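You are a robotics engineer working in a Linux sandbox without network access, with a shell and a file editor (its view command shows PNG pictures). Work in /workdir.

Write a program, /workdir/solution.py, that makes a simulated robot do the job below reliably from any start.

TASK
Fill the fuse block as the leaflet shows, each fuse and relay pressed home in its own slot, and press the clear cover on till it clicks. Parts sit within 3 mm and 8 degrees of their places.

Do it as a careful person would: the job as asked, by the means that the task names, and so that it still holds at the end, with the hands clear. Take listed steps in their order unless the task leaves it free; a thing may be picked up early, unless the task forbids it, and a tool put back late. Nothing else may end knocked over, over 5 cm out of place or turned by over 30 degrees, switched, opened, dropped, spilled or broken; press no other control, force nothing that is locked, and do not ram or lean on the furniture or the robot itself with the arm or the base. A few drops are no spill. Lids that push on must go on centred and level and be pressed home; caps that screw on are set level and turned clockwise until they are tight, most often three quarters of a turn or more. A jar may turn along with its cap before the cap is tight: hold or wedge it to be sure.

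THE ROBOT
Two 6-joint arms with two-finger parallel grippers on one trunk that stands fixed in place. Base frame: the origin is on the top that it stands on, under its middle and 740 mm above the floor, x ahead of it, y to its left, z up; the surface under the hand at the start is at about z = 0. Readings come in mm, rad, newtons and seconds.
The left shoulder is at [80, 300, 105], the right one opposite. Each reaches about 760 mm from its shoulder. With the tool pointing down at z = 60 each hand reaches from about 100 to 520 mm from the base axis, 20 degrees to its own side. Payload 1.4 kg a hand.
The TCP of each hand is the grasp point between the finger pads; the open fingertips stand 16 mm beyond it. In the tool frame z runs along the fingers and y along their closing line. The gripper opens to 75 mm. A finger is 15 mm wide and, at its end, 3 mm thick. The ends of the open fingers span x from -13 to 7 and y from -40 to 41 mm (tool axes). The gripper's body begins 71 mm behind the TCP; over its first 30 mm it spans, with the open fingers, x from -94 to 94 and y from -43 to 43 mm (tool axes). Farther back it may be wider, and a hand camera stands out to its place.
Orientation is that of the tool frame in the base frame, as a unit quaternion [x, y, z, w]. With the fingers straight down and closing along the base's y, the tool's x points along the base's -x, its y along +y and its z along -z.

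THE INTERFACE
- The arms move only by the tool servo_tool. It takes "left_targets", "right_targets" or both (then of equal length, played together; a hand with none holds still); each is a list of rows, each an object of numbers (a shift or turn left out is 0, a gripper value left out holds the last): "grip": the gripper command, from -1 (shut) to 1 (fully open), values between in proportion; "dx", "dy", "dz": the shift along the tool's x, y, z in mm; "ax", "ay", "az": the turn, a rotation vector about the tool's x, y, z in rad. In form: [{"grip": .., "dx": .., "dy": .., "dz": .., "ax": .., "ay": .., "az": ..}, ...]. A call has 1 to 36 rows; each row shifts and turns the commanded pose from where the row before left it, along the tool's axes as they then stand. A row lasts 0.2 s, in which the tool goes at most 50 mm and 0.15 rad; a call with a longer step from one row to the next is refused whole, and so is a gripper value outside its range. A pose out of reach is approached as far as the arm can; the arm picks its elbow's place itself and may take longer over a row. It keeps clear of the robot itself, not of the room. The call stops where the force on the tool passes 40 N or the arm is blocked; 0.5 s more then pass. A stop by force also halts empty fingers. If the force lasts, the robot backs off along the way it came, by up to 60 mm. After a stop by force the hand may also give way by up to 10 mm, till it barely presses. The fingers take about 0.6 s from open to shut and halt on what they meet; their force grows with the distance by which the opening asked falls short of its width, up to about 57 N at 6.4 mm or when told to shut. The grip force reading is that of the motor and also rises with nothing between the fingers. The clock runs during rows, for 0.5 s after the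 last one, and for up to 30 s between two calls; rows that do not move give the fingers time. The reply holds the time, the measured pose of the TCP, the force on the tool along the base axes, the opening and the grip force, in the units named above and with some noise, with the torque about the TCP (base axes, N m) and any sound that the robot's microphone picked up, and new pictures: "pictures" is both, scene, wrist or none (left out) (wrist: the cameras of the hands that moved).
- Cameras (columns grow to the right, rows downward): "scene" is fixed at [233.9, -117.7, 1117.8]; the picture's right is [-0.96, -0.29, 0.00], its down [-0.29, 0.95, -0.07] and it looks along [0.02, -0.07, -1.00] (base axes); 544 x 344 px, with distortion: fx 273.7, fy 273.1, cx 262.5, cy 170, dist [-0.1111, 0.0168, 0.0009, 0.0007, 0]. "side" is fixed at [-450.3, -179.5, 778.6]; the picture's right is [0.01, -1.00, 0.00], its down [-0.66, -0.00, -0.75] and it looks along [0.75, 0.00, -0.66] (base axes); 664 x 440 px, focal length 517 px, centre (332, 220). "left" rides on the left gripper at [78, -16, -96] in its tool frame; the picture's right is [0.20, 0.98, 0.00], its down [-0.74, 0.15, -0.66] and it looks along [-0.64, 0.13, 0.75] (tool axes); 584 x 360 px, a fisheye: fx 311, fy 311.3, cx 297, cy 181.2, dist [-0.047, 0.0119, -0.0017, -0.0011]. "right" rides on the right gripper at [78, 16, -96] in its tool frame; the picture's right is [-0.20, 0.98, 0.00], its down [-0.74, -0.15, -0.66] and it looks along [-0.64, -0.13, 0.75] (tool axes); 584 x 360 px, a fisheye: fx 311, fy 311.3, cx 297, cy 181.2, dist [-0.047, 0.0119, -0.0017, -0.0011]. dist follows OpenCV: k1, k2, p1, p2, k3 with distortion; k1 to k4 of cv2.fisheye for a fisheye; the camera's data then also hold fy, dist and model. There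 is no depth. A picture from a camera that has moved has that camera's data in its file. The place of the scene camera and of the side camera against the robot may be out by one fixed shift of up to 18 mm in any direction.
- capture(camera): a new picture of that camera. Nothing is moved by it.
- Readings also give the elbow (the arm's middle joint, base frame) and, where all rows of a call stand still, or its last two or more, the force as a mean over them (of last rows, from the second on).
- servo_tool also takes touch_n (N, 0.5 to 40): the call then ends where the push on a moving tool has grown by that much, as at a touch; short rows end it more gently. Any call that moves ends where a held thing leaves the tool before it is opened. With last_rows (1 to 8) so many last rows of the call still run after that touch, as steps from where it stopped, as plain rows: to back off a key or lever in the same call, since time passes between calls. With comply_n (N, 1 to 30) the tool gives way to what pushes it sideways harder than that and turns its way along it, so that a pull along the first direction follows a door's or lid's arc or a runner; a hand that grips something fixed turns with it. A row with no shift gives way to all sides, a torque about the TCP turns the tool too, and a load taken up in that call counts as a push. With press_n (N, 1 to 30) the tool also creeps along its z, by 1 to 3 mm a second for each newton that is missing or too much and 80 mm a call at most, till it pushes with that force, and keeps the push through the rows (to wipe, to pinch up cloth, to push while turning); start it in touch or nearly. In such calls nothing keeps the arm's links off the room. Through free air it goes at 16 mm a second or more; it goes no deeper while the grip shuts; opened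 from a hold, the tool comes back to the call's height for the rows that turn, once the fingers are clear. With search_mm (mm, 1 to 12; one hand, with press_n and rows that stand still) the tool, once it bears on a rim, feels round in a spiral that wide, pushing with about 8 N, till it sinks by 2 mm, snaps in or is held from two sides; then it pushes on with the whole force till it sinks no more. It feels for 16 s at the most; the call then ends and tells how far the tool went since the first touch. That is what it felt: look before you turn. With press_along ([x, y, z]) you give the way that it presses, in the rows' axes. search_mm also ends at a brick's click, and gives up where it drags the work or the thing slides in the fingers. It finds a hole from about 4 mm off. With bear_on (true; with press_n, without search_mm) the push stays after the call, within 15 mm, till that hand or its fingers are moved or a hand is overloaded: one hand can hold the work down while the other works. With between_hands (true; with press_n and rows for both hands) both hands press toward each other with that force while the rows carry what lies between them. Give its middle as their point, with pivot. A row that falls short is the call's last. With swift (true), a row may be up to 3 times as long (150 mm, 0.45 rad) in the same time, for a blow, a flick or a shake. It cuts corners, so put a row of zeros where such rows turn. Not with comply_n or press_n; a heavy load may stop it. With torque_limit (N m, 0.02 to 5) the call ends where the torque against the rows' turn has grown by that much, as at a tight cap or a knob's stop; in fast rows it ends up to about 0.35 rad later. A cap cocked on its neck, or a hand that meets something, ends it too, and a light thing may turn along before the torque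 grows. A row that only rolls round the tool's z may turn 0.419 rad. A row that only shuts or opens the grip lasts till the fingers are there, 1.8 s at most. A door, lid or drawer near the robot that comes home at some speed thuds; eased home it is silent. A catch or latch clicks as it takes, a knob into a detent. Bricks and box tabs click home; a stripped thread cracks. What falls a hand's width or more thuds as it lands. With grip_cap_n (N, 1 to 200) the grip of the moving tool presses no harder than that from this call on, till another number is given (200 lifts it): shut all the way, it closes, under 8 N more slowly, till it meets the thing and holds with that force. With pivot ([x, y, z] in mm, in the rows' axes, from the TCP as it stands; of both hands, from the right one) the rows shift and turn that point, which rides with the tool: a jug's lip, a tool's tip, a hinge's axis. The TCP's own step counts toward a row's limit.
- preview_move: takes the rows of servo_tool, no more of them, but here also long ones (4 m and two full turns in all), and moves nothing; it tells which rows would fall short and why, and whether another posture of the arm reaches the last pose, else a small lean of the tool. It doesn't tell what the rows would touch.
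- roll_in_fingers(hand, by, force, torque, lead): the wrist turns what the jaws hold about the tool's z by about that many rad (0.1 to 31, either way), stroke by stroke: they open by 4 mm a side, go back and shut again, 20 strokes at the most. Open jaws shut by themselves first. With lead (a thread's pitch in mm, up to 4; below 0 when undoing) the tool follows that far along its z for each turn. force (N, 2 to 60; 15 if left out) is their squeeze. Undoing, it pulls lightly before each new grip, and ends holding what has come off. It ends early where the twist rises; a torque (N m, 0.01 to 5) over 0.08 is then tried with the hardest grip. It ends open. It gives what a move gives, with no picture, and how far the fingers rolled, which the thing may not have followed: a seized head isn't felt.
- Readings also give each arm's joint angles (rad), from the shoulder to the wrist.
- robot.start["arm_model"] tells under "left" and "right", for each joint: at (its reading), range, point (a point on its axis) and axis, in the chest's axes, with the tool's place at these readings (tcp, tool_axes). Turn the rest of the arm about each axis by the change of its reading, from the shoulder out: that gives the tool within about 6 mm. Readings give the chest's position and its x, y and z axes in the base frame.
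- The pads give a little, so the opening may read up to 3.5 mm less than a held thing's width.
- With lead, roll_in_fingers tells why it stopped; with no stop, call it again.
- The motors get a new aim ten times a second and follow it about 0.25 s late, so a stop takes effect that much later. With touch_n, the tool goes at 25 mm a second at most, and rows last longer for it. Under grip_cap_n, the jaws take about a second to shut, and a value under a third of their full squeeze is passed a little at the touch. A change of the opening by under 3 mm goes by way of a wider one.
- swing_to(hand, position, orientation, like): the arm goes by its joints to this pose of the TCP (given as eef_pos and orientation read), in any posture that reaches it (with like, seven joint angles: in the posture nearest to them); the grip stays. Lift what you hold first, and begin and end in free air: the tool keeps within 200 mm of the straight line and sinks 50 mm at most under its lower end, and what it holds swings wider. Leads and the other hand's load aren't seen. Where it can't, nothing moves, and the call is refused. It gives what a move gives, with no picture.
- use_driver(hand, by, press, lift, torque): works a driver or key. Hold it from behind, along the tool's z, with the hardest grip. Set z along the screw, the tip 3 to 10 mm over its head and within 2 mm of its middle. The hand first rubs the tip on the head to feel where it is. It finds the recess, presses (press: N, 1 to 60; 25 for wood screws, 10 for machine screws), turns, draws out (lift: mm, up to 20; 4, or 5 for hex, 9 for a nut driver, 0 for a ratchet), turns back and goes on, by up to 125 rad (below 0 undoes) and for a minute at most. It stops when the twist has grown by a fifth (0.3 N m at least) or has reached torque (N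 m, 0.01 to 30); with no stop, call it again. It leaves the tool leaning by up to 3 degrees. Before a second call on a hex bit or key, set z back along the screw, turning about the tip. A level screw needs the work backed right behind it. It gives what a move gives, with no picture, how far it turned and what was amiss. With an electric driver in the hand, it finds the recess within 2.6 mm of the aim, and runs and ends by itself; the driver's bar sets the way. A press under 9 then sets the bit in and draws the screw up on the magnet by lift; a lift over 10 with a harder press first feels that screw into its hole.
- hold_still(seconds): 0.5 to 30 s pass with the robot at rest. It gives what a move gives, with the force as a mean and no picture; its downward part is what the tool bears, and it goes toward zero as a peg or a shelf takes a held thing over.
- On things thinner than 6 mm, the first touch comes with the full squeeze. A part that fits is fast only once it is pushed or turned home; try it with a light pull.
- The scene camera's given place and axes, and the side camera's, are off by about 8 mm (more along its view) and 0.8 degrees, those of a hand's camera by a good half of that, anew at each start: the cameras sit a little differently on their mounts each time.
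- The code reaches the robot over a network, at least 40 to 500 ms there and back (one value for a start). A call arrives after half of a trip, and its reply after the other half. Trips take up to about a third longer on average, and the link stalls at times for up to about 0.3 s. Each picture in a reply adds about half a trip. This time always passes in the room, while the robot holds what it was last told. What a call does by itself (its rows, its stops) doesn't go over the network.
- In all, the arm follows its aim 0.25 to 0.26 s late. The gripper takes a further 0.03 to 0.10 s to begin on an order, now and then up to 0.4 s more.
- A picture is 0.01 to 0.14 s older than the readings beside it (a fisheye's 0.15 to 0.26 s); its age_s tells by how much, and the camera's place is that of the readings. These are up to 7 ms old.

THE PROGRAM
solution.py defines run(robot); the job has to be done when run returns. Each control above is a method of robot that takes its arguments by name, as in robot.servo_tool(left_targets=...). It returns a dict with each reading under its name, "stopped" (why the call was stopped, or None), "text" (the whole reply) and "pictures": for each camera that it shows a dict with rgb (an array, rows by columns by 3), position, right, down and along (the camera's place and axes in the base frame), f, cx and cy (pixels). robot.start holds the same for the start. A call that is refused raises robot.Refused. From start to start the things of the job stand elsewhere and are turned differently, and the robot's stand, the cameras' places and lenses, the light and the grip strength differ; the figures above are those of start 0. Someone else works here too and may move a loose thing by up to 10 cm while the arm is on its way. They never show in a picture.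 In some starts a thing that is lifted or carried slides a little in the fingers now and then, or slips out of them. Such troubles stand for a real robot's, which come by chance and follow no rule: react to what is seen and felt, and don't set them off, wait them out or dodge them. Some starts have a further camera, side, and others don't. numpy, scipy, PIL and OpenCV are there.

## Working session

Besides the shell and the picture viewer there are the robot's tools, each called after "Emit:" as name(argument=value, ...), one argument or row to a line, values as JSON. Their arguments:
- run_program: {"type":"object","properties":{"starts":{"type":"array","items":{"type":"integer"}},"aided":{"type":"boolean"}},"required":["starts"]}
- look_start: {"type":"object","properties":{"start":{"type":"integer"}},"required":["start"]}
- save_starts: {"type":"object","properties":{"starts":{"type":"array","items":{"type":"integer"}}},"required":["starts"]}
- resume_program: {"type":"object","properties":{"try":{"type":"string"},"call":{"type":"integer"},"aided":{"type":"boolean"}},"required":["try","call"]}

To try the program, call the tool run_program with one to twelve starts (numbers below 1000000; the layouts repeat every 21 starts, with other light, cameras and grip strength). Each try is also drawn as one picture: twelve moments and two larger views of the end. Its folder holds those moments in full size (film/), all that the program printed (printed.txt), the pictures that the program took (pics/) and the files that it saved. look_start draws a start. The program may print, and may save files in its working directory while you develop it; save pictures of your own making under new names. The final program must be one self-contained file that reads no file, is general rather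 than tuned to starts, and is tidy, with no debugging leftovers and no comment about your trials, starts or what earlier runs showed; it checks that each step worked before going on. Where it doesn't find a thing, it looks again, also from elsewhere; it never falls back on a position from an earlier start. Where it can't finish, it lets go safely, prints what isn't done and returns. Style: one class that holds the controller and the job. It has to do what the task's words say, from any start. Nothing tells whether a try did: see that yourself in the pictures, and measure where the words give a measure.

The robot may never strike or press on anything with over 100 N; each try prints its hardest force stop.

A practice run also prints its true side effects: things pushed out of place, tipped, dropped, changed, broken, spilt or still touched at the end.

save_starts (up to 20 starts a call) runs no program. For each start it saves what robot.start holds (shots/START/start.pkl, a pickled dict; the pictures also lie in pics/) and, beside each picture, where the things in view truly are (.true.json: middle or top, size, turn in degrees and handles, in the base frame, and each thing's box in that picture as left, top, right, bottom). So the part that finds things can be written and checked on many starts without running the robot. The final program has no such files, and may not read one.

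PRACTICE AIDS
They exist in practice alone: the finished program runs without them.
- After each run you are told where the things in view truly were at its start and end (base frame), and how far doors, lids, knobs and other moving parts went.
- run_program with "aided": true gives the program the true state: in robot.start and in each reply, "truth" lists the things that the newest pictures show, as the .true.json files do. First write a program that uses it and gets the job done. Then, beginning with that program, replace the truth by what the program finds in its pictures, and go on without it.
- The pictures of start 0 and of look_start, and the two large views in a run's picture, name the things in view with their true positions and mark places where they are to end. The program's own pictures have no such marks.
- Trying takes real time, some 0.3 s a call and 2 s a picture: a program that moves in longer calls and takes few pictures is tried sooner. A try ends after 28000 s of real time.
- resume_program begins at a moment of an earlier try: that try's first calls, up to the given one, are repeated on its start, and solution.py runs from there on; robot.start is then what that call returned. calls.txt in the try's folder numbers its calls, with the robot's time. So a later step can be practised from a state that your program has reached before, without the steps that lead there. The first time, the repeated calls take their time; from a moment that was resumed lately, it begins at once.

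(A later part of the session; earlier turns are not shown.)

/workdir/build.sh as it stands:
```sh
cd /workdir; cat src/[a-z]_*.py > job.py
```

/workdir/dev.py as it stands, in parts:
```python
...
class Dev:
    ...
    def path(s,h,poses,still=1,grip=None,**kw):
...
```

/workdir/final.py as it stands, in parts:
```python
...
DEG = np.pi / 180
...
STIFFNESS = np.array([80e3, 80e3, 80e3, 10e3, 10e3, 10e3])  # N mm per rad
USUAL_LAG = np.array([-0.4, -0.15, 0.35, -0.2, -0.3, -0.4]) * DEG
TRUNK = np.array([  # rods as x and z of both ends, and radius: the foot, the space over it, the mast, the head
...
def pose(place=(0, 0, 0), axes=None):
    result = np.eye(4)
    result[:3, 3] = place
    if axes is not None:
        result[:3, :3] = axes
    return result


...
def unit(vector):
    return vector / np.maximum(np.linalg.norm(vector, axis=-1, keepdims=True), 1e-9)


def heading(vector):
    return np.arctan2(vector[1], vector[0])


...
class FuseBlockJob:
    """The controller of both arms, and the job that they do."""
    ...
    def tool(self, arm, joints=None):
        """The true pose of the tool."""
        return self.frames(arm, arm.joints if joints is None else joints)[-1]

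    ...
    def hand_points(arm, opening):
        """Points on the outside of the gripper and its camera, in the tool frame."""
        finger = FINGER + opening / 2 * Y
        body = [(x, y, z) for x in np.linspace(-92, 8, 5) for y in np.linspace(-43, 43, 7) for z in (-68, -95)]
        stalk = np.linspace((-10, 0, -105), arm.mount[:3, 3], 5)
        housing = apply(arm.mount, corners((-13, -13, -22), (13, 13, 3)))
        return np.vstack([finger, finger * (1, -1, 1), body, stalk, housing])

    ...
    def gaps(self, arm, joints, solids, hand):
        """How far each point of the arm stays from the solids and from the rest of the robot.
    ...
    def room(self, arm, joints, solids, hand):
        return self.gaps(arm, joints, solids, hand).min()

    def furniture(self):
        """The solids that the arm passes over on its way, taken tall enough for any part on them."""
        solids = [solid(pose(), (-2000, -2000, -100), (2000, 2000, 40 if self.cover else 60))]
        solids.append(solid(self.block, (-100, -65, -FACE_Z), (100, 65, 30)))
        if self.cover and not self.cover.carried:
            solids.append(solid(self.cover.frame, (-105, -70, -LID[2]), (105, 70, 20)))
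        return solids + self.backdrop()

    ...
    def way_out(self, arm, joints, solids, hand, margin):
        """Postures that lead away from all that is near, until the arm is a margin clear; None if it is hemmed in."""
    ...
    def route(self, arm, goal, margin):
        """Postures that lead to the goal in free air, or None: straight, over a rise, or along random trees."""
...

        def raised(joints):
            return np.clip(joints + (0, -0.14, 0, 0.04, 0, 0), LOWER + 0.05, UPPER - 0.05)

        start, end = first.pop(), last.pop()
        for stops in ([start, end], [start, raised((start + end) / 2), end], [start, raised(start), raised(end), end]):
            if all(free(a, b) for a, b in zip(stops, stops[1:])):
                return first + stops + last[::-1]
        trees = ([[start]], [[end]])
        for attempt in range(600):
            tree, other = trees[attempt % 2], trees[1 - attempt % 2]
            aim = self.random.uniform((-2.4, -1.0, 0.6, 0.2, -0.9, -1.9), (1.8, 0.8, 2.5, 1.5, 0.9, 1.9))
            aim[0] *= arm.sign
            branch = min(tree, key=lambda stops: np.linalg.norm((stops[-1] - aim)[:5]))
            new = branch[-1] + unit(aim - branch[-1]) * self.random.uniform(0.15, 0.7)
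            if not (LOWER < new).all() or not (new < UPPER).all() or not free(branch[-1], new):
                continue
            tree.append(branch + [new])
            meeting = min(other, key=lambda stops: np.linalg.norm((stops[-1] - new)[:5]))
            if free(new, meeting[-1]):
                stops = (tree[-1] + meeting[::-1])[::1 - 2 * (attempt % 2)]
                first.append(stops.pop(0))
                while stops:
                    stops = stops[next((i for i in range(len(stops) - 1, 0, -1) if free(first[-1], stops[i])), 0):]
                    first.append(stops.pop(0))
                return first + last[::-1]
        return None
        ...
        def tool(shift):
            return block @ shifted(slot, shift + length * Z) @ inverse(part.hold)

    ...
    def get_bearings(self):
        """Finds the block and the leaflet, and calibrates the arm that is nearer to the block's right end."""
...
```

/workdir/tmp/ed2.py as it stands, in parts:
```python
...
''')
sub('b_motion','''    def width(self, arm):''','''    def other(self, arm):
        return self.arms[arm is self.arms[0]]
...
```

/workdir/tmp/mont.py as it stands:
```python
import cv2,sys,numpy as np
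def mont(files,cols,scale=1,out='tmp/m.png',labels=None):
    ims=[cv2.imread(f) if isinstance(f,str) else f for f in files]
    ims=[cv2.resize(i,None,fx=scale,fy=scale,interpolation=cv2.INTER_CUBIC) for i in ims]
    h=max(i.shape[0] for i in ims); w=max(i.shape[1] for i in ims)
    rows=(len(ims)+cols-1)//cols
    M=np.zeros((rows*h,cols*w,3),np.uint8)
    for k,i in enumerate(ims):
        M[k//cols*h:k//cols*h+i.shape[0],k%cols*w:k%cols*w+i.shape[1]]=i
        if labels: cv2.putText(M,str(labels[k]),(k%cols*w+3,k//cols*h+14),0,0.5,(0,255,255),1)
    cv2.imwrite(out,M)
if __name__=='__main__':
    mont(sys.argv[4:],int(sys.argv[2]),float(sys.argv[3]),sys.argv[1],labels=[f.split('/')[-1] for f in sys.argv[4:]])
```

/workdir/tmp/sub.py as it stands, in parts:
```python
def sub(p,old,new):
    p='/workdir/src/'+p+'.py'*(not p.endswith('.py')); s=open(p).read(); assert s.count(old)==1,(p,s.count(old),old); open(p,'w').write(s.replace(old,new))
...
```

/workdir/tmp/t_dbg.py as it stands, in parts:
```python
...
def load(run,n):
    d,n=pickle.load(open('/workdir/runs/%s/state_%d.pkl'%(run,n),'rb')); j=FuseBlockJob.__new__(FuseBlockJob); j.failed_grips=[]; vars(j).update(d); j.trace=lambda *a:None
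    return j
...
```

```bash
cd /workdir; cat > tmp/t_boot2.py <<'EOF'
import sys,glob,json,os; sys.path[:0]=['/workdir']
from devutil import *
for s in map(int,sys.argv[1:]):
    st=pickle.load(open('/workdir/shots/%d/start.pkl'%s,'rb')); j=FuseBlockJob(Record(start=st)); j.trace=lambda *a:None
    def send(arm,path,**k):
        for q in path: arm.command=arm.joints=q
        return True
    j.send=send; j.width=lambda a:a.opening
    def use(arm): raise StopIteration
    j.use=use
    q0={a.name:a.command.copy() for a in j.arms}
    try: j.get_bearings()
    except StopIteration: pass
    arm=j.helper; print(s,arm.name,'block',j.block[:2,3].round(),heading(j.block[:,0])/DEG,'leaf',j.leaflet[:3,3].round(),heading(j.leaflet[:,0])/DEG)
    solids=j.furniture(); hand=j.hand_points(arm,0)
    for nm,q in (('start',q0[arm.name]),('drawn',arm.command),('parked',arm.parked)):
        print(nm,q.round(2),j.tool(arm,q)[:3,3].round(),'room',round(j.room(arm,q,solids,hand),1),'each',[round(j.room(arm,q,[x],hand)) for x in solids],'self',round(j.room(arm,q,[],hand)))
        for m in (35,20,8,0):
            w=j.way_out(arm,q,solids,hand,m+4); print('   way_out',m,None if w is None else (len(w),w[-1].round(2)))
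    for m in (35,20,8,0):
        t0=time.time(); r=j.route(arm,arm.parked,m); print('route',m,None if r is None else len(r),round(time.time()-t0,1))
EOF
OMP_NUM_THREADS=1 python3 tmp/t_boot2.py 1021 1000 13 34 2008; ls runs/055_start1021*/ runs/055_start1021*/film
```

```text
1021 left block [ 349. -236.] -45.000000000000014 leaf [500. -84.   0.] -46.000000000000014
start [-0.2   0.07  1.67  1.43  0.01 -0.2 ] [293. 244. 145.] room 2.1 each [69, 81, 57, 2] self 81
   way_out 35 (4, array([-0.33,  0.03,  1.7 ,  1.46,  0.02, -0.19]))
   way_out 20 (3, array([-0.29,  0.04,  1.69,  1.45,  0.02, -0.19]))
   way_out 8 (2, array([-0.24,  0.06,  1.68,  1.44,  0.01, -0.19]))
   way_out 0 (2, array([-0.24,  0.06,  1.68,  1.44,  0.01, -0.19]))
drawn [-0.19 -0.04  1.78  1.42  0.01 -0.19] [264. 251. 145.] room 17.5 each [68, 68, 68, 17] self 68
   way_out 35 (3, array([-0.28, -0.07,  1.81,  1.45,  0.02, -0.19]))
   way_out 20 (2, array([-0.23, -0.06,  1.8 ,  1.44,  0.01, -0.19]))
   way_out 8 (1, array([-0.19, -0.04,  1.78,  1.42,  0.01, -0.19]))
   way_out 0 (1, array([-0.19, -0.04,  1.78,  1.42,  0.01, -0.19]))
parked [ 1.95 -0.4   1.7   1.3   0.    0.  ] [-22. 506. 240.] room 80.6 each [85, 85, 85, 81] self 85
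   way_out 35 (1, array([ 1.95, -0.4 ,  1.7 ,  1.3 ,  0.  ,  0.  ]))
   way_out 20 (1, array([ 1.95, -0.4 ,  1.7 ,  1.3 ,  0.  ,  0.  ]))
   way_out 8 (1, array([ 1.95, -0.4 ,  1.7 ,  1.3 ,  0.  ,  0.  ]))
   way_out 0 (1, array([ 1.95, -0.4 ,  1.7 ,  1.3 ,  0.  ,  0.  ]))
route 35 None 1.5
route 20 None 1.8
route 8 None 1.8
route 0 4 1.1
1000 left block [ 370. -246.] -45.000000000000014 leaf [518. -86.   0.] -45.000000000000014
start [-0.2   0.07  1.67  1.43  0.01 -0.2 ] [293. 244. 145.] room 9.5 each [69, 80, 68, 10] self 80
   way_out 35 (4, array([-0.33,  0.03,  1.7 ,  1.46,  0.02, -0.19]))
   way_out 20 (2, array([-0.24,  0.06,  1.68,  1.44,  0.01, -0.19]))
   way_out 8 (2, array([-0.24,  0.06,  1.68,  1.44,  0.01, -0.19]))
   way_out 0 (1, array([-0.2 ,  0.07,  1.67,  1.43,  0.01, -0.2 ]))
drawn [-0.19 -0.04  1.78  1.42  0.01 -0.19] [264. 251. 145.] room 25.0 each [67, 67, 67, 25] self 67
   way_out 35 (3, array([-0.28, -0.07,  1.81,  1.45,  0.02, -0.19]))
   way_out 20 (1, array([-0.19, -0.04,  1.78,  1.42,  0.01, -0.19]))
   way_out 8 (1, array([-0.19, -0.04,  1.78,  1.42,  0.01, -0.19]))
   way_out 0 (1, array([-0.19, -0.04,  1.78,  1.42,  0.01, -0.19]))
parked [ 1.95 -0.4   1.7   1.3   0.    0.  ] [-22. 506. 240.] room 83.3 each [83, 83, 83, 83] self 83
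   way_out 35 (1, array([ 1.95, -0.4 ,  1.7 ,  1.3 ,  0.  ,  0.  ]))
   way_out 20 (1, array([ 1.95, -0.4 ,  1.7 ,  1.3 ,  0.  ,  0.  ]))
   way_out 8 (1, array([ 1.95, -0.4 ,  1.7 ,  1.3 ,  0.  ,  0.  ]))
   way_out 0 (1, array([ 1.95, -0.4 ,  1.7 ,  1.3 ,  0.  ,  0.  ]))
route 35 None 1.9
route 20 None 2.1
route 8 None 2.0
route 0 4 0.6
13 left block [ 351. -214.] -45.000000000000014 leaf [502. -63.   0.] -45.000000000000014
start [-0.2   0.07  1.67  1.43  0.01 -0.2 ] [293. 244. 145.] room 18.8 each [69, 80, 42, 19] self 80
   way_out 35 (3, array([-0.28,  0.04,  1.69,  1.45,  0.02, -0.19]))
   way_out 20 (2, array([-0.24,  0.06,  1.68,  1.44,  0.01, -0.19]))
   way_out 8 (1, array([-0.2 ,  0.07,  1.67,  1.43,  0.01, -0.2 ]))
   way_out 0 (1, array([-0.2 ,  0.07,  1.67,  1.43,  0.01, -0.2 ]))
drawn [-0.19 -0.04  1.78  1.42  0.01 -0.19] [264. 251. 145.] room 34.3 each [67, 67, 67, 34] self 67
   way_out 35 (2, array([-0.23, -0.06,  1.8 ,  1.44,  0.01, -0.19]))
   way_out 20 (1, array([-0.19, -0.04,  1.78,  1.42,  0.01, -0.19]))
   way_out 8 (1, array([-0.19, -0.04,  1.78,  1.42,  0.01, -0.19]))
   way_out 0 (1, array([-0.19, -0.04,  1.78,  1.42,  0.01, -0.19]))
parked [ 1.95 -0.4   1.7   1.3   0.    0.  ] [-22. 506. 240.] room 83.3 each [83, 83, 83, 83] self 83
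   way_out 35 (1, array([ 1.95, -0.4 ,  1.7 ,  1.3 ,  0.  ,  0.  ]))
   way_out 20 (1, array([ 1.95, -0.4 ,  1.7 ,  1.3 ,  0.  ,  0.  ]))
   way_out 8 (1, array([ 1.95, -0.4 ,  1.7 ,  1.3 ,  0.  ,  0.  ]))
   way_out 0 (1, array([ 1.95, -0.4 ,  1.7 ,  1.3 ,  0.  ,  0.  ]))
route 35 None 1.9
route 20 5 0.8
route 8 4 0.6
route 0 4 0.8
34 left block [ 375. -229.] -45.000000000000014 leaf [526. -77.   0.] -46.000000000000014
start [-0.2   0.07  1.67  1.43  0.01 -0.2 ] [293. 244. 145.] room 25.3 each [68, 78, 71, 25] self 78
   way_out 35 (2, array([-0.24,  0.06,  1.68,  1.44,  0.01, -0.19]))
   way_out 20 (1, array([-0.2 ,  0.07,  1.67,  1.43,  0.01, -0.2 ]))
   way_out 8 (1, array([-0.2 ,  0.07,  1.67,  1.43,  0.01, -0.2 ]))
   way_out 0 (1, array([-0.2 ,  0.07,  1.67,  1.43,  0.01, -0.2 ]))
drawn [-0.19 -0.04  1.79  1.42  0.01 -0.19] [264. 251. 145.] room 40.8 each [65, 65, 65, 41] self 65
   way_out 35 (1, array([-0.19, -0.04,  1.79,  1.42,  0.01, -0.19]))
   way_out 20 (1, array([-0.19, -0.04,  1.79,  1.42,  0.01, -0.19]))
   way_out 8 (1, array([-0.19, -0.04,  1.79,  1.42,  0.01, -0.19]))
   way_out 0 (1, array([-0.19, -0.04,  1.79,  1.42,  0.01, -0.19]))
parked [ 1.95 -0.4   1.7   1.3   0.    0.  ] [-22. 506. 240.] room 81.4 each [81, 81, 81, 81] self 81
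   way_out 35 (1, array([ 1.95, -0.4 ,  1.7 ,  1.3 ,  0.  ,  0.  ]))
   way_out 20 (1, array([ 1.95, -0.4 ,  1.7 ,  1.3 ,  0.  ,  0.  ]))
   way_out 8 (1, array([ 1.95, -0.4 ,  1.7 ,  1.3 ,  0.  ,  0.  ]))
   way_out 0 (1, array([ 1.95, -0.4 ,  1.7 ,  1.3 ,  0.  ,  0.  ]))
route 35 None 1.7
route 20 5 1.0
route 8 4 0.5
route 0 4 0.4
2008 left block [ 387. -231.] -45.000000000000014 leaf [535. -77.   0.] -45.000000000000014
start [-0.2   0.07  1.67  1.43  0.01 -0.2 ] [293. 244. 145.] room 31.6 each [69, 79, 75, 32] self 79
   way_out 35 (2, array([-0.24,  0.06,  1.68,  1.44,  0.01, -0.19]))
   way_out 20 (1, array([-0.2 ,  0.07,  1.67,  1.43,  0.01, -0.2 ]))
   way_out 8 (1, array([-0.2 ,  0.07,  1.67,  1.43,  0.01, -0.2 ]))
   way_out 0 (1, array([-0.2 ,  0.07,  1.67,  1.43,  0.01, -0.2 ]))
drawn [-0.19 -0.04  1.78  1.42  0.01 -0.19] [264. 251. 145.] room 47.0 each [67, 67, 67, 47] self 67
   way_out 35 (1, array([-0.19, -0.04,  1.78,  1.42,  0.01, -0.19]))
   way_out 20 (1, array([-0.19, -0.04,  1.78,  1.42,  0.01, -0.19]))
   way_out 8 (1, array([-0.19, -0.04,  1.78,  1.42,  0.01, -0.19]))
   way_out 0 (1, array([-0.19, -0.04,  1.78,  1.42,  0.01, -0.19]))
parked [ 1.95 -0.4   1.7   1.3   0.    0.  ] [-22. 506. 240.] room 84.0 each [84, 84, 84, 84] self 84
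   way_out 35 (1, array([ 1.95, -0.4 ,  1.7 ,  1.3 ,  0.  ,  0.  ]))
   way_out 20 (1, array([ 1.95, -0.4 ,  1.7 ,  1.3 ,  0.  ,  0.  ]))
   way_out 8 (1, array([ 1.95, -0.4 ,  1.7 ,  1.3 ,  0.  ,  0.  ]))
   way_out 0 (1, array([ 1.95, -0.4 ,  1.7 ,  1.3 ,  0.  ,  0.  ]))
route 35 6 1.0
route 20 4 1.1
route 8 3 0.5
route 0 3 0.8
runs/055_start1021/:
calls.txt
film
film.png
log.pkl
out.txt
pics
printed.txt
solution.py

runs/055_start1021/film:
00_0s.png
01_0s.png
02_0s.png
03_5s.png
04_5s.png
05_5s.png
06_5s.png
07_5s.png
08_5s.png
09_6s.png
10_6s.png
11_6s.png
```

```bash
cd /workdir; ls shots/1021/pics; python3 tmp/mont.py tmp/m1021.png 2 1.3 shots/1021/pics/*scene.png shots/1021/pics/*left.png shots/1000/pics/*scene.png shots/13/pics/*scene.png
```

```text
000_left.json
000_left.png
000_left.true.json
000_right.json
000_right.png
000_right.true.json
000_scene.json
000_scene.png
000_scene.true.json
000_side.json
000_side.png
000_side.true.json
```

View /workdir/tmp/m1021.png

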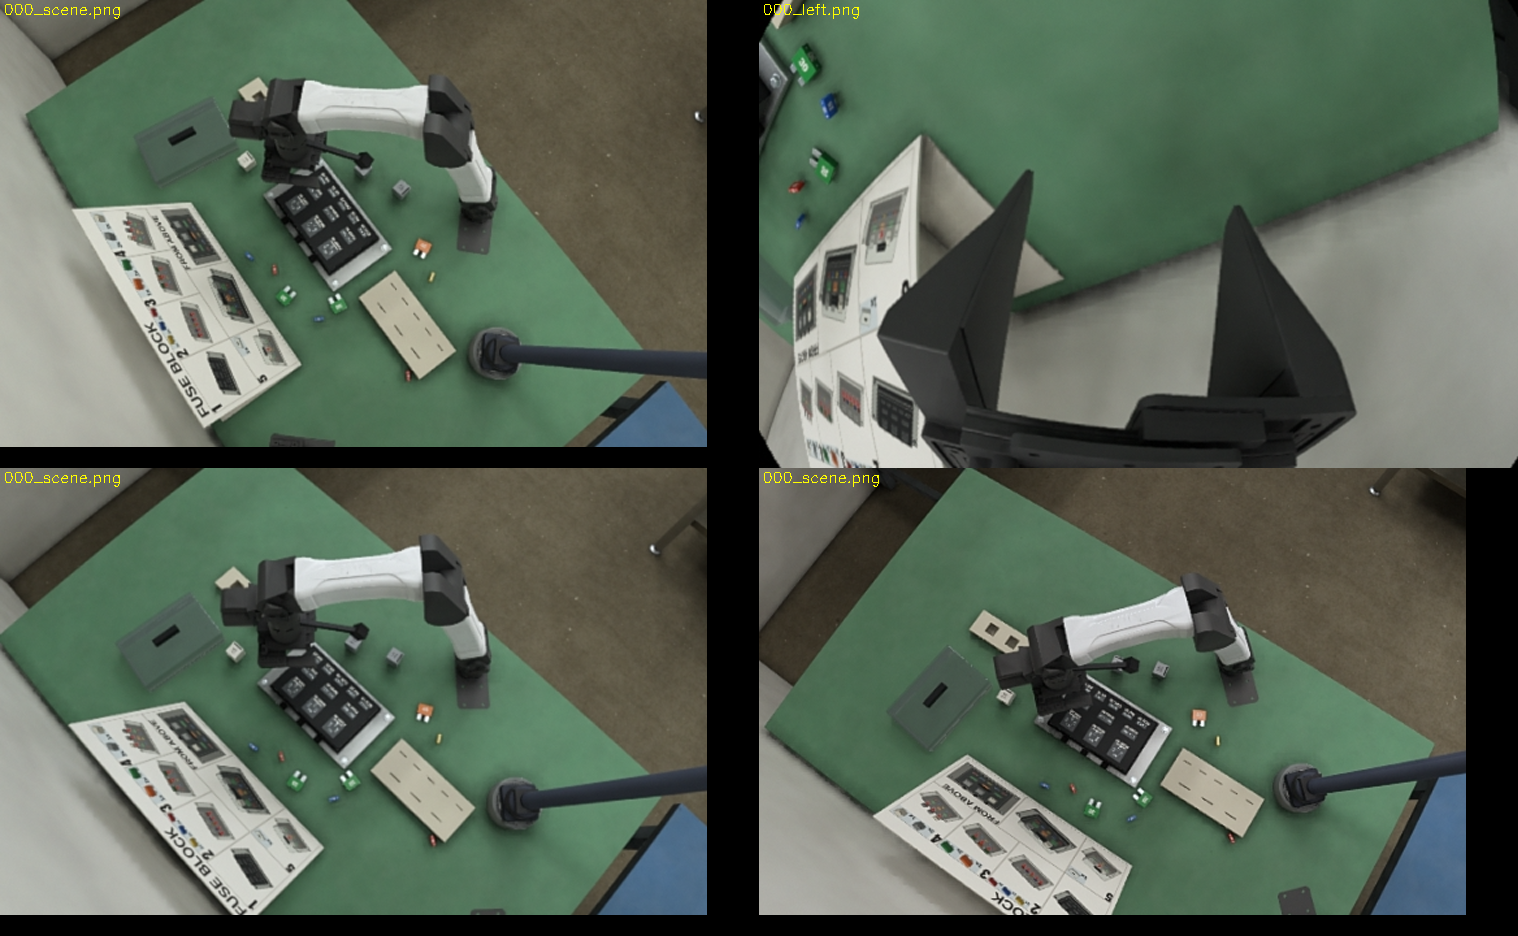

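```bash
cd /workdir; cat > tmp/t_tuck.py <<'EOF'
import sys,glob,json,os; sys.path[:0]=['/workdir']
from devutil import *
from scipy.optimize import differential_evolution
s=1021
st=pickle.load(open('/workdir/shots/%d/start.pkl'%s,'rb')); j=FuseBlockJob(Record(start=st)); j.trace=lambda *a:None
def send(arm,path,**k):
    for q in path: arm.command=arm.joints=q
    return True
j.send=send; j.width=lambda a:a.opening
def use(arm): raise StopIteration
j.use=use
try: j.get_bearings()
except StopIteration: pass
arm=j.helper; solids=j.furniture(); hand=j.hand_points(arm,0)
def sweep(v): return min(j.room(arm,np.r_[a,v],solids,hand) for a in np.linspace(-0.3,1.9,9))
r=differential_evolution(lambda v:-sweep(np.r_[v[:3],0,v[3]]),[(-1.3,0.3),(0.6,2.8),(0.2,1.5),(-1.7,1.7)],maxiter=25,popsize=10,seed=0,polish=False)
print(r.x.round(2),-r.fun)
for v in [(-0.4,1.7,1.3,0,0),(-0.6,2.0,1.45,0,0),(-0.7,2.1,1.45,0,0),(-0.8,2.2,1.45,0,0),(-0.5,2.1,1.45,0,0),(-0.6,2.2,1.45,0,0),(-0.5,2.3,1.45,0,0),(-0.4,2.2,1.45,0,0),(-0.9,2.1,1.45,0,0),(-0.9,2.3,1.45,0,0),(-0.6,2.3,1.45,0,0),(-0.7,2.3,1.45,0,0),(-0.7,2.2,1.45,0,0)]:
    q=np.r_[0.78,v]; print(v,round(sweep(np.array(v))),j.tool(arm,np.r_[0,v])[:3,3].round(),[round(j.room(arm,q,[x],hand)) for x in solids],round(j.room(arm,q,[],hand)),j.gaps(arm,q,[],hand)[-1].round())
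EOF
OMP_NUM_THREADS=1 python3 tmp/t_tuck.py; cat runs/055_start1021/calls.txt | cut -c1-200
```

```text
[-0.76  2.24  1.37  1.36] 47.178412149406086
(-0.4, 1.7, 1.3, 0, 0) -53 [282. 300. 240.] [85, 85, 85, -53] 85 126.0
(-0.6, 2.0, 1.45, 0, 0) 19 [187. 300. 179.] [27, 27, 27, 19] 27 74.0
(-0.7, 2.1, 1.45, 0, 0) 13 [166. 300. 163.] [13, 13, 13, 13] 13 52.0
(-0.8, 2.2, 1.45, 0, 0) -1 [147. 300. 145.] [-1, -1, -1, -1] -1 33.0
(-0.5, 2.1, 1.45, 0, 0) -4 [177. 300. 144.] [13, 13, 13, -4] 13 97.0
(-0.6, 2.2, 1.45, 0, 0) -1 [154. 300. 131.] [-1, -1, -1, -1] -1 74.0
(-0.5, 2.3, 1.45, 0, 0) -15 [134. 300. 104.] [-15, -15, -15, -15] -15 87.0
(-0.4, 2.2, 1.45, 0, 0) -18 [158. 300. 115.] [-1, -1, -1, -18] -1 111.0
(-0.9, 2.1, 1.45, 0, 0) 5 [153. 300. 179.] [5, 5, 5, 5] 5 5.0
(-0.9, 2.3, 1.45, 0, 0) -15 [130. 300. 125.] [-15, -15, -15, -15] -15 15.0
(-0.6, 2.3, 1.45, 0, 0) -15 [134. 300. 109.] [-15, -15, -15, -15] -15 71.0
(-0.7, 2.3, 1.45, 0, 0) -15 [133. 300. 115.] [-15, -15, -15, -15] -15 53.0
(-0.7, 2.2, 1.45, 0, 0) -1 [151. 300. 138.] [-1, -1, -1, -1] -1 54.0
1 5.3 s servo_tool
2 6.4 s servo_tool
```

```bash
cd /workdir; cat src/c_calib.py; cat tmp/sub.py
```

```text
    # ---- Pictures ----

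    @staticmethod
    def make_view(picture):
        left, _, right = np.linalg.svd(np.stack([picture[key] for key in ("right", "down", "along")], 1))
        rgb = np.asarray(picture["rgb"], np.float32)
        return Record(rgb=rgb, grey=cv2.cvtColor(rgb, cv2.COLOR_RGB2GRAY),
                      pose=pose(picture["position"], left @ right),
                      focal=np.array([picture["f"], picture.get("fy", picture["f"])]),
                      centre=np.array([picture["cx"], picture["cy"]]),
                      dist=np.r_[picture.get("dist", ()), np.zeros(5)], fisheye=picture.get("model") == "fisheye",
                      arm=None, free=np.ones(rgb.shape[:2], np.float32), paints={}, maps={})

    def look(self, arm):
        """A view from a hand's camera, taken at rest, with its true pose and the gripper masked out."""
        self.send(arm, [], still=1, pictures="wrist")
        view = self.make_view(self.reply["pictures"][arm.name])
        view.arm, view.joints, view.opening = arm, arm.joints, self.width(arm)
        view.pose = self.camera(arm, view.joints)
        self.mask_gripper(view)
        self.balance(view, self.block)
        return view

    def mask_gripper(self, view):
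        arm = view.arm
        camera = arm.mount @ nudge(arm.mount_error)
        hidden = np.zeros(view.grey.shape, np.uint8)
        pieces = [np.array([(x, side * (view.opening / 2 + y), z) for z, back, thickness in pair
                            for x in (back, FINGER_FRONT) for y in (-0.5, thickness)])
                  for side in (-1, 1) for pair in zip(FINGER_PROFILE, FINGER_PROFILE[1:])]
        pieces += [corners((-98, y, -95), (9, y + 13, -55)) for y in range(-65, 65, 13)]
        for piece in pieces:
            cv2.fillConvexPoly(hidden, cv2.convexHull(np.round(project(view, piece, camera)).astype(np.int32)), 1)
        reach = 3 if arm.calibrated else 41
        lit = cv2.circle(np.zeros_like(hidden), np.round(view.centre).astype(int), round(view.focal[0]), 1, -1)
        view.free = (lit > cv2.dilate(hidden, np.ones((reach, reach), np.uint8))).astype(np.float32)

    def viewpoint(self, arm, target, distance, axes, up=0.25):
        """The posture that shows a target from a distance, `up` rad from the picture's middle, or None."""
        sight = axes @ arm.mount[:3, :3] @ (0, -np.sin(up), np.cos(up))
        joints = self.joints_for(arm, pose(target - distance * sight - axes @ arm.mount[:3, 3], axes), 0.06)
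        if joints is None or sight[2] > -0.4:
            return None
        hand = np.vstack([self.hand_points(arm, FULL_OPENING), arm.load])
        return joints if self.room(arm, joints, self.furniture(), hand) > (12 if arm.calibrated else 35) else None

    # ---- The block, and calibrating the arms on it ----

    @staticmethod
    def draw_face():
        """The block's face as its sockets are printed, and the patches of it that can be matched."""
        points = grid(MAP_SIZE, 4 * MAP_SCALE)
        face, patches = np.full(points.shape[:2], 22, np.float32), []

        def paint(x, y, width, depth, grey):
            face[np.ix_(np.abs(points[:, 0, 1] - y) < depth / 2, np.abs(points[0, :, 0] - x) < width / 2)] = grey

        for kind, _, x, y in PLAN:
            (width, depth), slots = SOCKETS[kind]
            paint(x, y, width, depth, 60)
            for dx, dy, wide, deep in slots:
                paint(x + dx, y + dy, wide + 2.4, deep + 2.4, 130)
                paint(x + dx, y + dy, wide, deep, 19)
            if kind == "relay":
                paint(x, y - 14.4, 22.2, 2.2, 175)
            patches.append((x, y + 1.5, width + 6, depth + 3))
        face = cv2.resize(face, None, fx=0.25, fy=0.25, interpolation=cv2.INTER_AREA)
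        return cv2.GaussianBlur(face, (0, 0), 1.5), patches

    def learn_labels(self, views):
        """Adds the printed labels to the face, so that it is known with the sockets filled."""
        points = apply(self.block, grid(MAP_SIZE, MAP_SCALE))
        total, weights = self.face * 1e-9, 1e-9
        for view in views:
            pixels = project(view, points, self.block @ view.in_block)
            sight = apply(self.block, view.in_block[:3, 3]) - points
            distance = np.linalg.norm(sight, axis=-1)
            weight = (sample(view.free, pixels) > 0.999) * (sight[..., 2] / distance * (150 / distance) ** 2) ** 3
            total, weights = total + weight * sample(view.grey, pixels), weights + weight
        self.face = (total / weights).astype(np.float32)
        self.face_patches += [(x + dx, y - SOCKETS[kind][0][1] / 2 - 4.7, 15, 9)
                              for kind, _, x, y in PLAN for dx in (-7.5, 7.5)]

    def search_block(self, view, middle, reach, yaws):
        """Score and pose of the best match of the whole block within reach of a place."""
        scale = 0.5
        points = grid(PLATE_SIZE, scale)
        template = np.zeros(points.shape[:2], np.float32)
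        inside = (np.abs(points[..., :2]) < np.array(FACE_SIZE) / 2).all(-1)
        face = cv2.GaussianBlur(self.face, (0, 0), 4)
        template[inside] = sample(face, (points[inside][:, :2] + np.array(MAP_SIZE) / 2) * MAP_SCALE)
        for kind, _, x, y in PLAN:
            template[(np.abs(points[..., :2] - (x, y - SOCKETS[kind][0][1] / 2 - 5)) < (13, 2.5)).all(-1)] = 100
        template[~inside] = 80
        template = cv2.GaussianBlur(template, (0, 0), 1)[4:-4, 13:-13]
        area = grid(np.array(template.shape[::-1]) / scale + 2 * reach, scale)
        best = (-1.0, None)
        for yaw in yaws:
            frame = pose((*middle[:2], FACE_Z), turn(Z * yaw))
            pixels = project(view, apply(frame, area))
            image, free = sample(view.rgb, pixels).min(-1), sample(view.free, pixels)
            level = np.percentile(image[free > 0.5], 60) if free.max() > 0.5 else 1
            image = np.where(free > 0.5, np.minimum(image, 1.3 * level), 0.5 * level).astype(np.float32)
            score, offset = best_match(cv2.GaussianBlur(image, (0, 0), 0.7), template)
            if score > best[0]:
                best = (score, frame @ pose((*offset / scale, 0)))
        return best

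    def match_patch(self, view, camera, patch, reach):
        """How well a patch of the face shows near its place, and at which pixel; camera is in the block's frame."""
        middle = np.r_[patch[:2], 0]
        points = grid(patch[2:], MAP_SCALE) + middle
        template = sample(self.face, (points[..., :2] + np.array(MAP_SIZE) / 2) * MAP_SCALE - 0.5)
        window = grid((np.array(template.shape[::-1]) + 2 * round(reach * MAP_SCALE)) / MAP_SCALE, MAP_SCALE)
        score, offset = best_match(sample(view.grey, project(view, window + middle, camera)), template)
        shift = np.r_[offset / MAP_SCALE, 0]
        free = sample(view.free, project(view, points[::3, ::3] + shift, camera)).min() > 0.5
        return score * free, project(view, middle + shift, camera)

    def sight_block(self, view, block, reaches, doubt):
        """Fits the camera's pose in the block's frame to the printed face; False if too little of it shows.

        doubt tells by how many mm the camera may be from where it is thought to be.
        """
        camera = thought = inverse(block) @ view.pose
        usual = doubt * np.repeat((1, 0.005), 3)
        for reach in reaches:
            points, pixels = [], []
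            for patch in self.face_patches:
                score, pixel = self.match_patch(view, camera, patch, reach)
                if score > 0.7:
                    points.append((*patch[:2], 0))
                    pixels.append(pixel)
            if len(points) < 4 or np.linalg.svd(points - np.mean(points, 0))[1][1] < min(doubt - 5, 15):
                return False

            def misses(values):
                return np.r_[(project(view, points, thought @ nudge(values)) - pixels).ravel(), 0.2 * values / usual]

            fit = least_squares(misses, difference(thought, camera), loss="cauchy", f_scale=0.5, x_scale=usual)
            camera = thought @ nudge(fit.x)
        if np.median(np.abs(fit.fun[:-6])) > 0.3:
            return False
        view.patches = len(points)
        view.in_block, view.spread = camera, 0.2 ** 2 * np.linalg.inv(fit.jac.T @ fit.jac)
        return True

    def seen_block(self, view, block):
        """The block's pose as a view shows it, which takes up what the calibration missed; else the pose given."""
        return view.pose @ inverse(view.in_block) if self.sight_block(view, block, (5, 1.5), 1.5) else block

    def find_fingertips(self, arm):
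        """The open fingertips, in the tool frame and as pixels: their edges are in all the sightings."""
        lens, camera = arm.sightings[0], arm.mount @ nudge(arm.mount_error)
        slope = [np.linalg.norm(np.gradient(view.rgb, axis=(0, 1)), axis=(0, 3)) for view in arm.sightings]
        image = np.mean([np.sqrt(each) for each in slope], 0) ** 2
        tips = []
        for side in (-1, 1):
            mark = np.array([FINGER_FRONT, side * FULL_OPENING / 2, 16])
            pixel = project(lens, mark, camera)
            outline = np.array([(x, side * (FULL_OPENING / 2 + y), z) for z, back, thickness in FINGER_PROFILE[:4]
                                for x in (back, FINGER_FRONT) for y in (0, thickness - 1)])
            spots = (project(lens, outline, camera) - pixel + (20, 10)) * 4 - 0.5
            hull = cv2.convexHull(np.round(spots).astype(np.int32))
            template = cv2.polylines(np.zeros((160, 160), np.float32), [hull], True, 1.0, 3)
            template = cv2.GaussianBlur(cv2.resize(template, (40, 40), interpolation=cv2.INTER_AREA), (0, 0), 0.9)
            window = sample(image, pixel + (0, 10) + grid((110, 110), 1)[..., :2])
            score, offset = best_match(window, template)
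            self.trace('tip', score)
            if score > 0.5:
                tips.append((mark, pixel + offset))
        return tips

    def adjust(self, arm, tips=()):
        """Fits the arm's stand, joint zeros and camera mount to its sightings; the worker also places the block."""
        block, leads = self.block, arm is self.worker
        usual = np.r_[np.array([100, 100, 0.2]) * (1 if leads else 1e-6),
                      np.array([0.4, 0.7, 0.7, 1.5, 1.5, 2.5]) * DEG,
                      np.full(3, 4.0), np.full(3, 0.6 * DEG),
                      np.full(2, 1e-4 if leads else 12), 3, DEG, DEG]
        weights = []
        for view in arm.sightings:
            here = self.camera(arm, view.joints)
            play = slopes(lambda joints: difference(here, self.camera(arm, joints)), view.joints)
            play = play * DEG * np.array([0.06, 0.04, 0.04, 0.06, 0.05, 0.06])
            weights.append(np.linalg.cholesky(np.linalg.inv(view.spread + play @ play.T)).T)

        def misses(scaled):
            place, arm.offsets, arm.mount_error, arm.stand_error = np.split(scaled * usual, (3, 9, 15))
            self.block = block @ pose((*place[:2], 0), turn(Z * place[2]))
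            arm.stand = pose(arm.base) @ nudge(np.r_[arm.stand_error, 0])
            result = [weight @ difference(self.camera(arm, view.joints), self.block @ view.in_block)
                      for view, weight in zip(arm.sightings, weights)]
            result += [(project(arm.sightings[0], mark, arm.mount @ nudge(arm.mount_error)) - pixel) / 0.5
                       for mark, pixel in tips]
            return np.concatenate(result + [scaled])

        start = np.r_[np.zeros(3), arm.offsets, arm.mount_error, arm.stand_error] / usual
        fit = least_squares(misses, start, loss="soft_l1", f_scale=2.0, max_nfev=30)
        return np.sqrt(np.mean(misses(fit.x) ** 2))

    def calibration_posture(self, arm, used):
        """The posture showing the block that differs most from those used so far."""
        options = []
        outward = heading(self.block[:3, 3] - arm.base)
        for _ in range(1500):
            axes = downward(outward + self.random.uniform(-2.0, 2.0), self.random.uniform(-0.5, 0.7),
                            self.random.uniform(-0.7, 0.7))
            joints = self.viewpoint(arm, self.block[:3, 3], self.random.uniform(170, 330), axes, 0.3)
            if joints is not None and apply(inverse(self.block), self.camera(arm, joints)[:3, 3])[2] > 120:
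                options.append(joints)
            if len(options) == 40:
                break
        if not options:
            raise Setback("the %s hand cannot look at the block" % arm.name)
        if not used:
            return min(options, key=lambda joints: self.camera(arm, joints)[2, 2] + abs(joints[5]) / 3)
        return max(options, key=lambda joints: np.linalg.norm((used - joints) * (2, 2, 2, 2, 1.5, 0.8), axis=1).min())

    def add_sighting(self, arm, view):
        """Finds the block in a view and refits the arm to it; a sighting that disagrees with the others is dropped.

        Five patches are the least, since four also match where the block is taken to be a column to one side.
        """
        yaw, wide = heading(self.block[:, 0]), len(arm.sightings) < 2
        _, block = self.search_block(view, self.block[:3, 3], 70 if wide else 20,
                                     yaw + DEG * (np.arange(-9, 10, 1.5) if wide else np.arange(-2, 3, 2)))
        if not self.sight_block(view, block, (7, 7, 3, 1.5), 30) or view.patches < max(len(self.face_patches) / 3, 5):
            return
        block = self.block
        arm.sightings.append(view)
        if self.adjust(arm) > 2:
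            self.block, arm.sightings = block, arm.sightings[:-1] if len(arm.sightings) > 2 else []
            self.adjust(arm)
        if len(arm.sightings) >= 4:
            tips = self.find_fingertips(arm)
            arm.calibrated = self.adjust(arm, tips) < 2 and len(tips) == 2

    def calibrate(self, arm, wanted=10):
        """Looks at the block from many sides, to learn where the hand truly is for what its joints read."""
        self.set_opening(arm, FULL_OPENING)
        used = []
        while len(used) < 4 * wanted and not (arm.calibrated and len(arm.sightings) >= wanted):
            used.append(self.calibration_posture(arm, used))
            try:
                self.travel(arm, used[-1], still=1)
            except Setback:
                continue
            self.add_sighting(arm, self.look(arm))
            self.trace('sighting', len(used), len(arm.sightings), arm.calibrated)
        if not arm.calibrated:
            raise Setback("the %s hand could not be calibrated on the block" % arm.name)
def sub(p,old,new):
    p='/workdir/src/'+p+'.py'*(not p.endswith('.py')); s=open(p).read(); assert s.count(old)==1,(p,s.count(old),old); open(p,'w').write(s.replace(old,new))
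def between(p,a,b,new):
    p='/workdir/src/'+p+'.py'*(not p.endswith('.py')); s=open(p).read(); i=s.index(a); k=s.index(b,i) if b else len(s); open(p,'w').write(s[:i]+new+s[k:])
```

```bash
cd /workdir; cat > tmp/e1.py <<'EOF'
import sys; sys.path[:0]=['/workdir/tmp']
from sub import *
sub('a_head',"USUAL_LAG =","TUCKED = np.array([-0.72, 2.17, 1.38, 0])  # the middle joints, with the hand drawn in close to the shoulder\nUSUAL_LAG =")
sub('b_motion','''            aim[0] *= arm.sign
            branch = min(tree, key=lambda stops: np.linalg.norm((stops[-1] - aim)[:5]))
            new = branch[-1] + unit(aim - branch[-1]) * self.random.uniform(0.15, 0.7)
''','''            aim[0] *= arm.sign
            if attempt % 6 < 2:
                aim[1:5] = TUCKED
            branch = min(tree, key=lambda stops: np.linalg.norm((stops[-1] - aim)[:5]))
            way = aim - branch[-1]
            new = branch[-1] + unit(way) * min(self.random.uniform(0.15, 0.7), np.linalg.norm(way))
''')
sub('b_motion','''        trees = ([[start]], [[end]])
        for attempt in range(600):''','''        trees = ([[start]], [[end]])
        for attempt in range(800):''')
EOF
python3 tmp/e1.py; sh build.sh; cat > tmp/t_boot3.py <<'EOF'
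import sys,glob,json,os; sys.path[:0]=['/workdir']
from devutil import *
for s in map(int,sys.argv[1:]):
    st=pickle.load(open('/workdir/shots/%d/start.pkl'%s,'rb')); j=FuseBlockJob(Record(start=st)); j.trace=lambda *a:None
    def send(arm,path,**k):
        for q in path: arm.command=arm.joints=q
        return True
    j.send=send; j.width=lambda a:a.opening
    def use(arm): raise StopIteration
    j.use=use
    try: j.get_bearings()
    except StopIteration: pass
    arm=j.helper; B,L=j.block,j.leaflet
    for d in (0,-15):
      j.block=B@pose((0,d,0)); j.leaflet=L@pose((0,d,0))
      for m in (35,20,8):
        t0=time.time(); R=[j.route(arm,arm.parked,m) for _ in range(8)]; print(s,d,'route',m,[r and len(r) for r in R],round((time.time()-t0)/8,1),flush=True)
      r=[r for r in R if r]
      if r: print(np.array(r[0]).round(2))
EOF
OMP_NUM_THREADS=1 python3 tmp/t_boot3.py 1021 > tmp/b1.txt & OMP_NUM_THREADS=1 python3 tmp/t_boot3.py 2008 > tmp/b2.txt; wait; cat tmp/b1.txt tmp/b2.txt
```

```text
1021 0 route 35 [8, 8, 7, 7, None, 7, 7, 7] 1.5
1021 0 route 20 [6, 5, 5, 5, 6, 6, 5, 6] 0.6
1021 0 route 8 [4, 4, 4, 4, 4, 4, 6, 4] 0.3
[[-0.19 -0.04  1.78  1.42  0.01 -0.19]
 [-0.27 -0.63  2.12  1.39  0.    0.36]
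 [ 1.4  -0.63  2.03  1.36  0.    0.19]
 [ 1.95 -0.4   1.7   1.3   0.    0.  ]]
1021 -15 route 35 [None, None, None, None, None, None, None, None] 2.1
1021 -15 route 20 [7, None, 8, 8, 7, 6, None, None] 1.6
1021 -15 route 8 [6, 6, 7, 7, 5, 6, 6, 6] 0.5
[[-0.19 -0.04  1.78  1.42  0.01 -0.19]
 [-0.23 -0.06  1.8   1.44  0.01 -0.19]
 [-0.05 -0.67  2.13  1.39 -0.02 -0.39]
 [ 0.51 -0.72  2.17  1.38  0.   -0.59]
 [ 1.6  -0.62  2.03  1.36  0.   -0.01]
 [ 1.95 -0.4   1.7   1.3   0.    0.  ]]
2008 0 route 35 [7, 5, 4, 5, 6, 5, 5, 4] 0.3
2008 0 route 20 [4, 4, 4, 4, 4, 4, 4, 4] 0.3
2008 0 route 8 [4, 4, 3, 4, 4, 4, 4, 4] 0.2
[[-0.19 -0.04  1.78  1.42  0.01 -0.19]
 [ 0.43 -0.48  1.94  1.35  0.05 -0.15]
 [ 2.09 -0.59  1.98  1.35  0.   -0.06]
 [ 1.95 -0.4   1.7   1.3   0.    0.  ]]
2008 -15 route 35 [5, 6, 5, 7, 6, 6, 6, 6] 0.7
2008 -15 route 20 [4, 5, 4, 4, 4, 5, 4, 4] 0.4
2008 -15 route 8 [4, 4, 4, 4, 4, 4, 4, 4] 0.2
[[-0.19 -0.04  1.78  1.42  0.01 -0.19]
 [-1.04 -0.37  1.87  0.96  0.11 -0.75]
 [ 0.75 -0.63  2.04  1.36  0.    0.27]
 [ 1.95 -0.4   1.7   1.3   0.    0.  ]]
```

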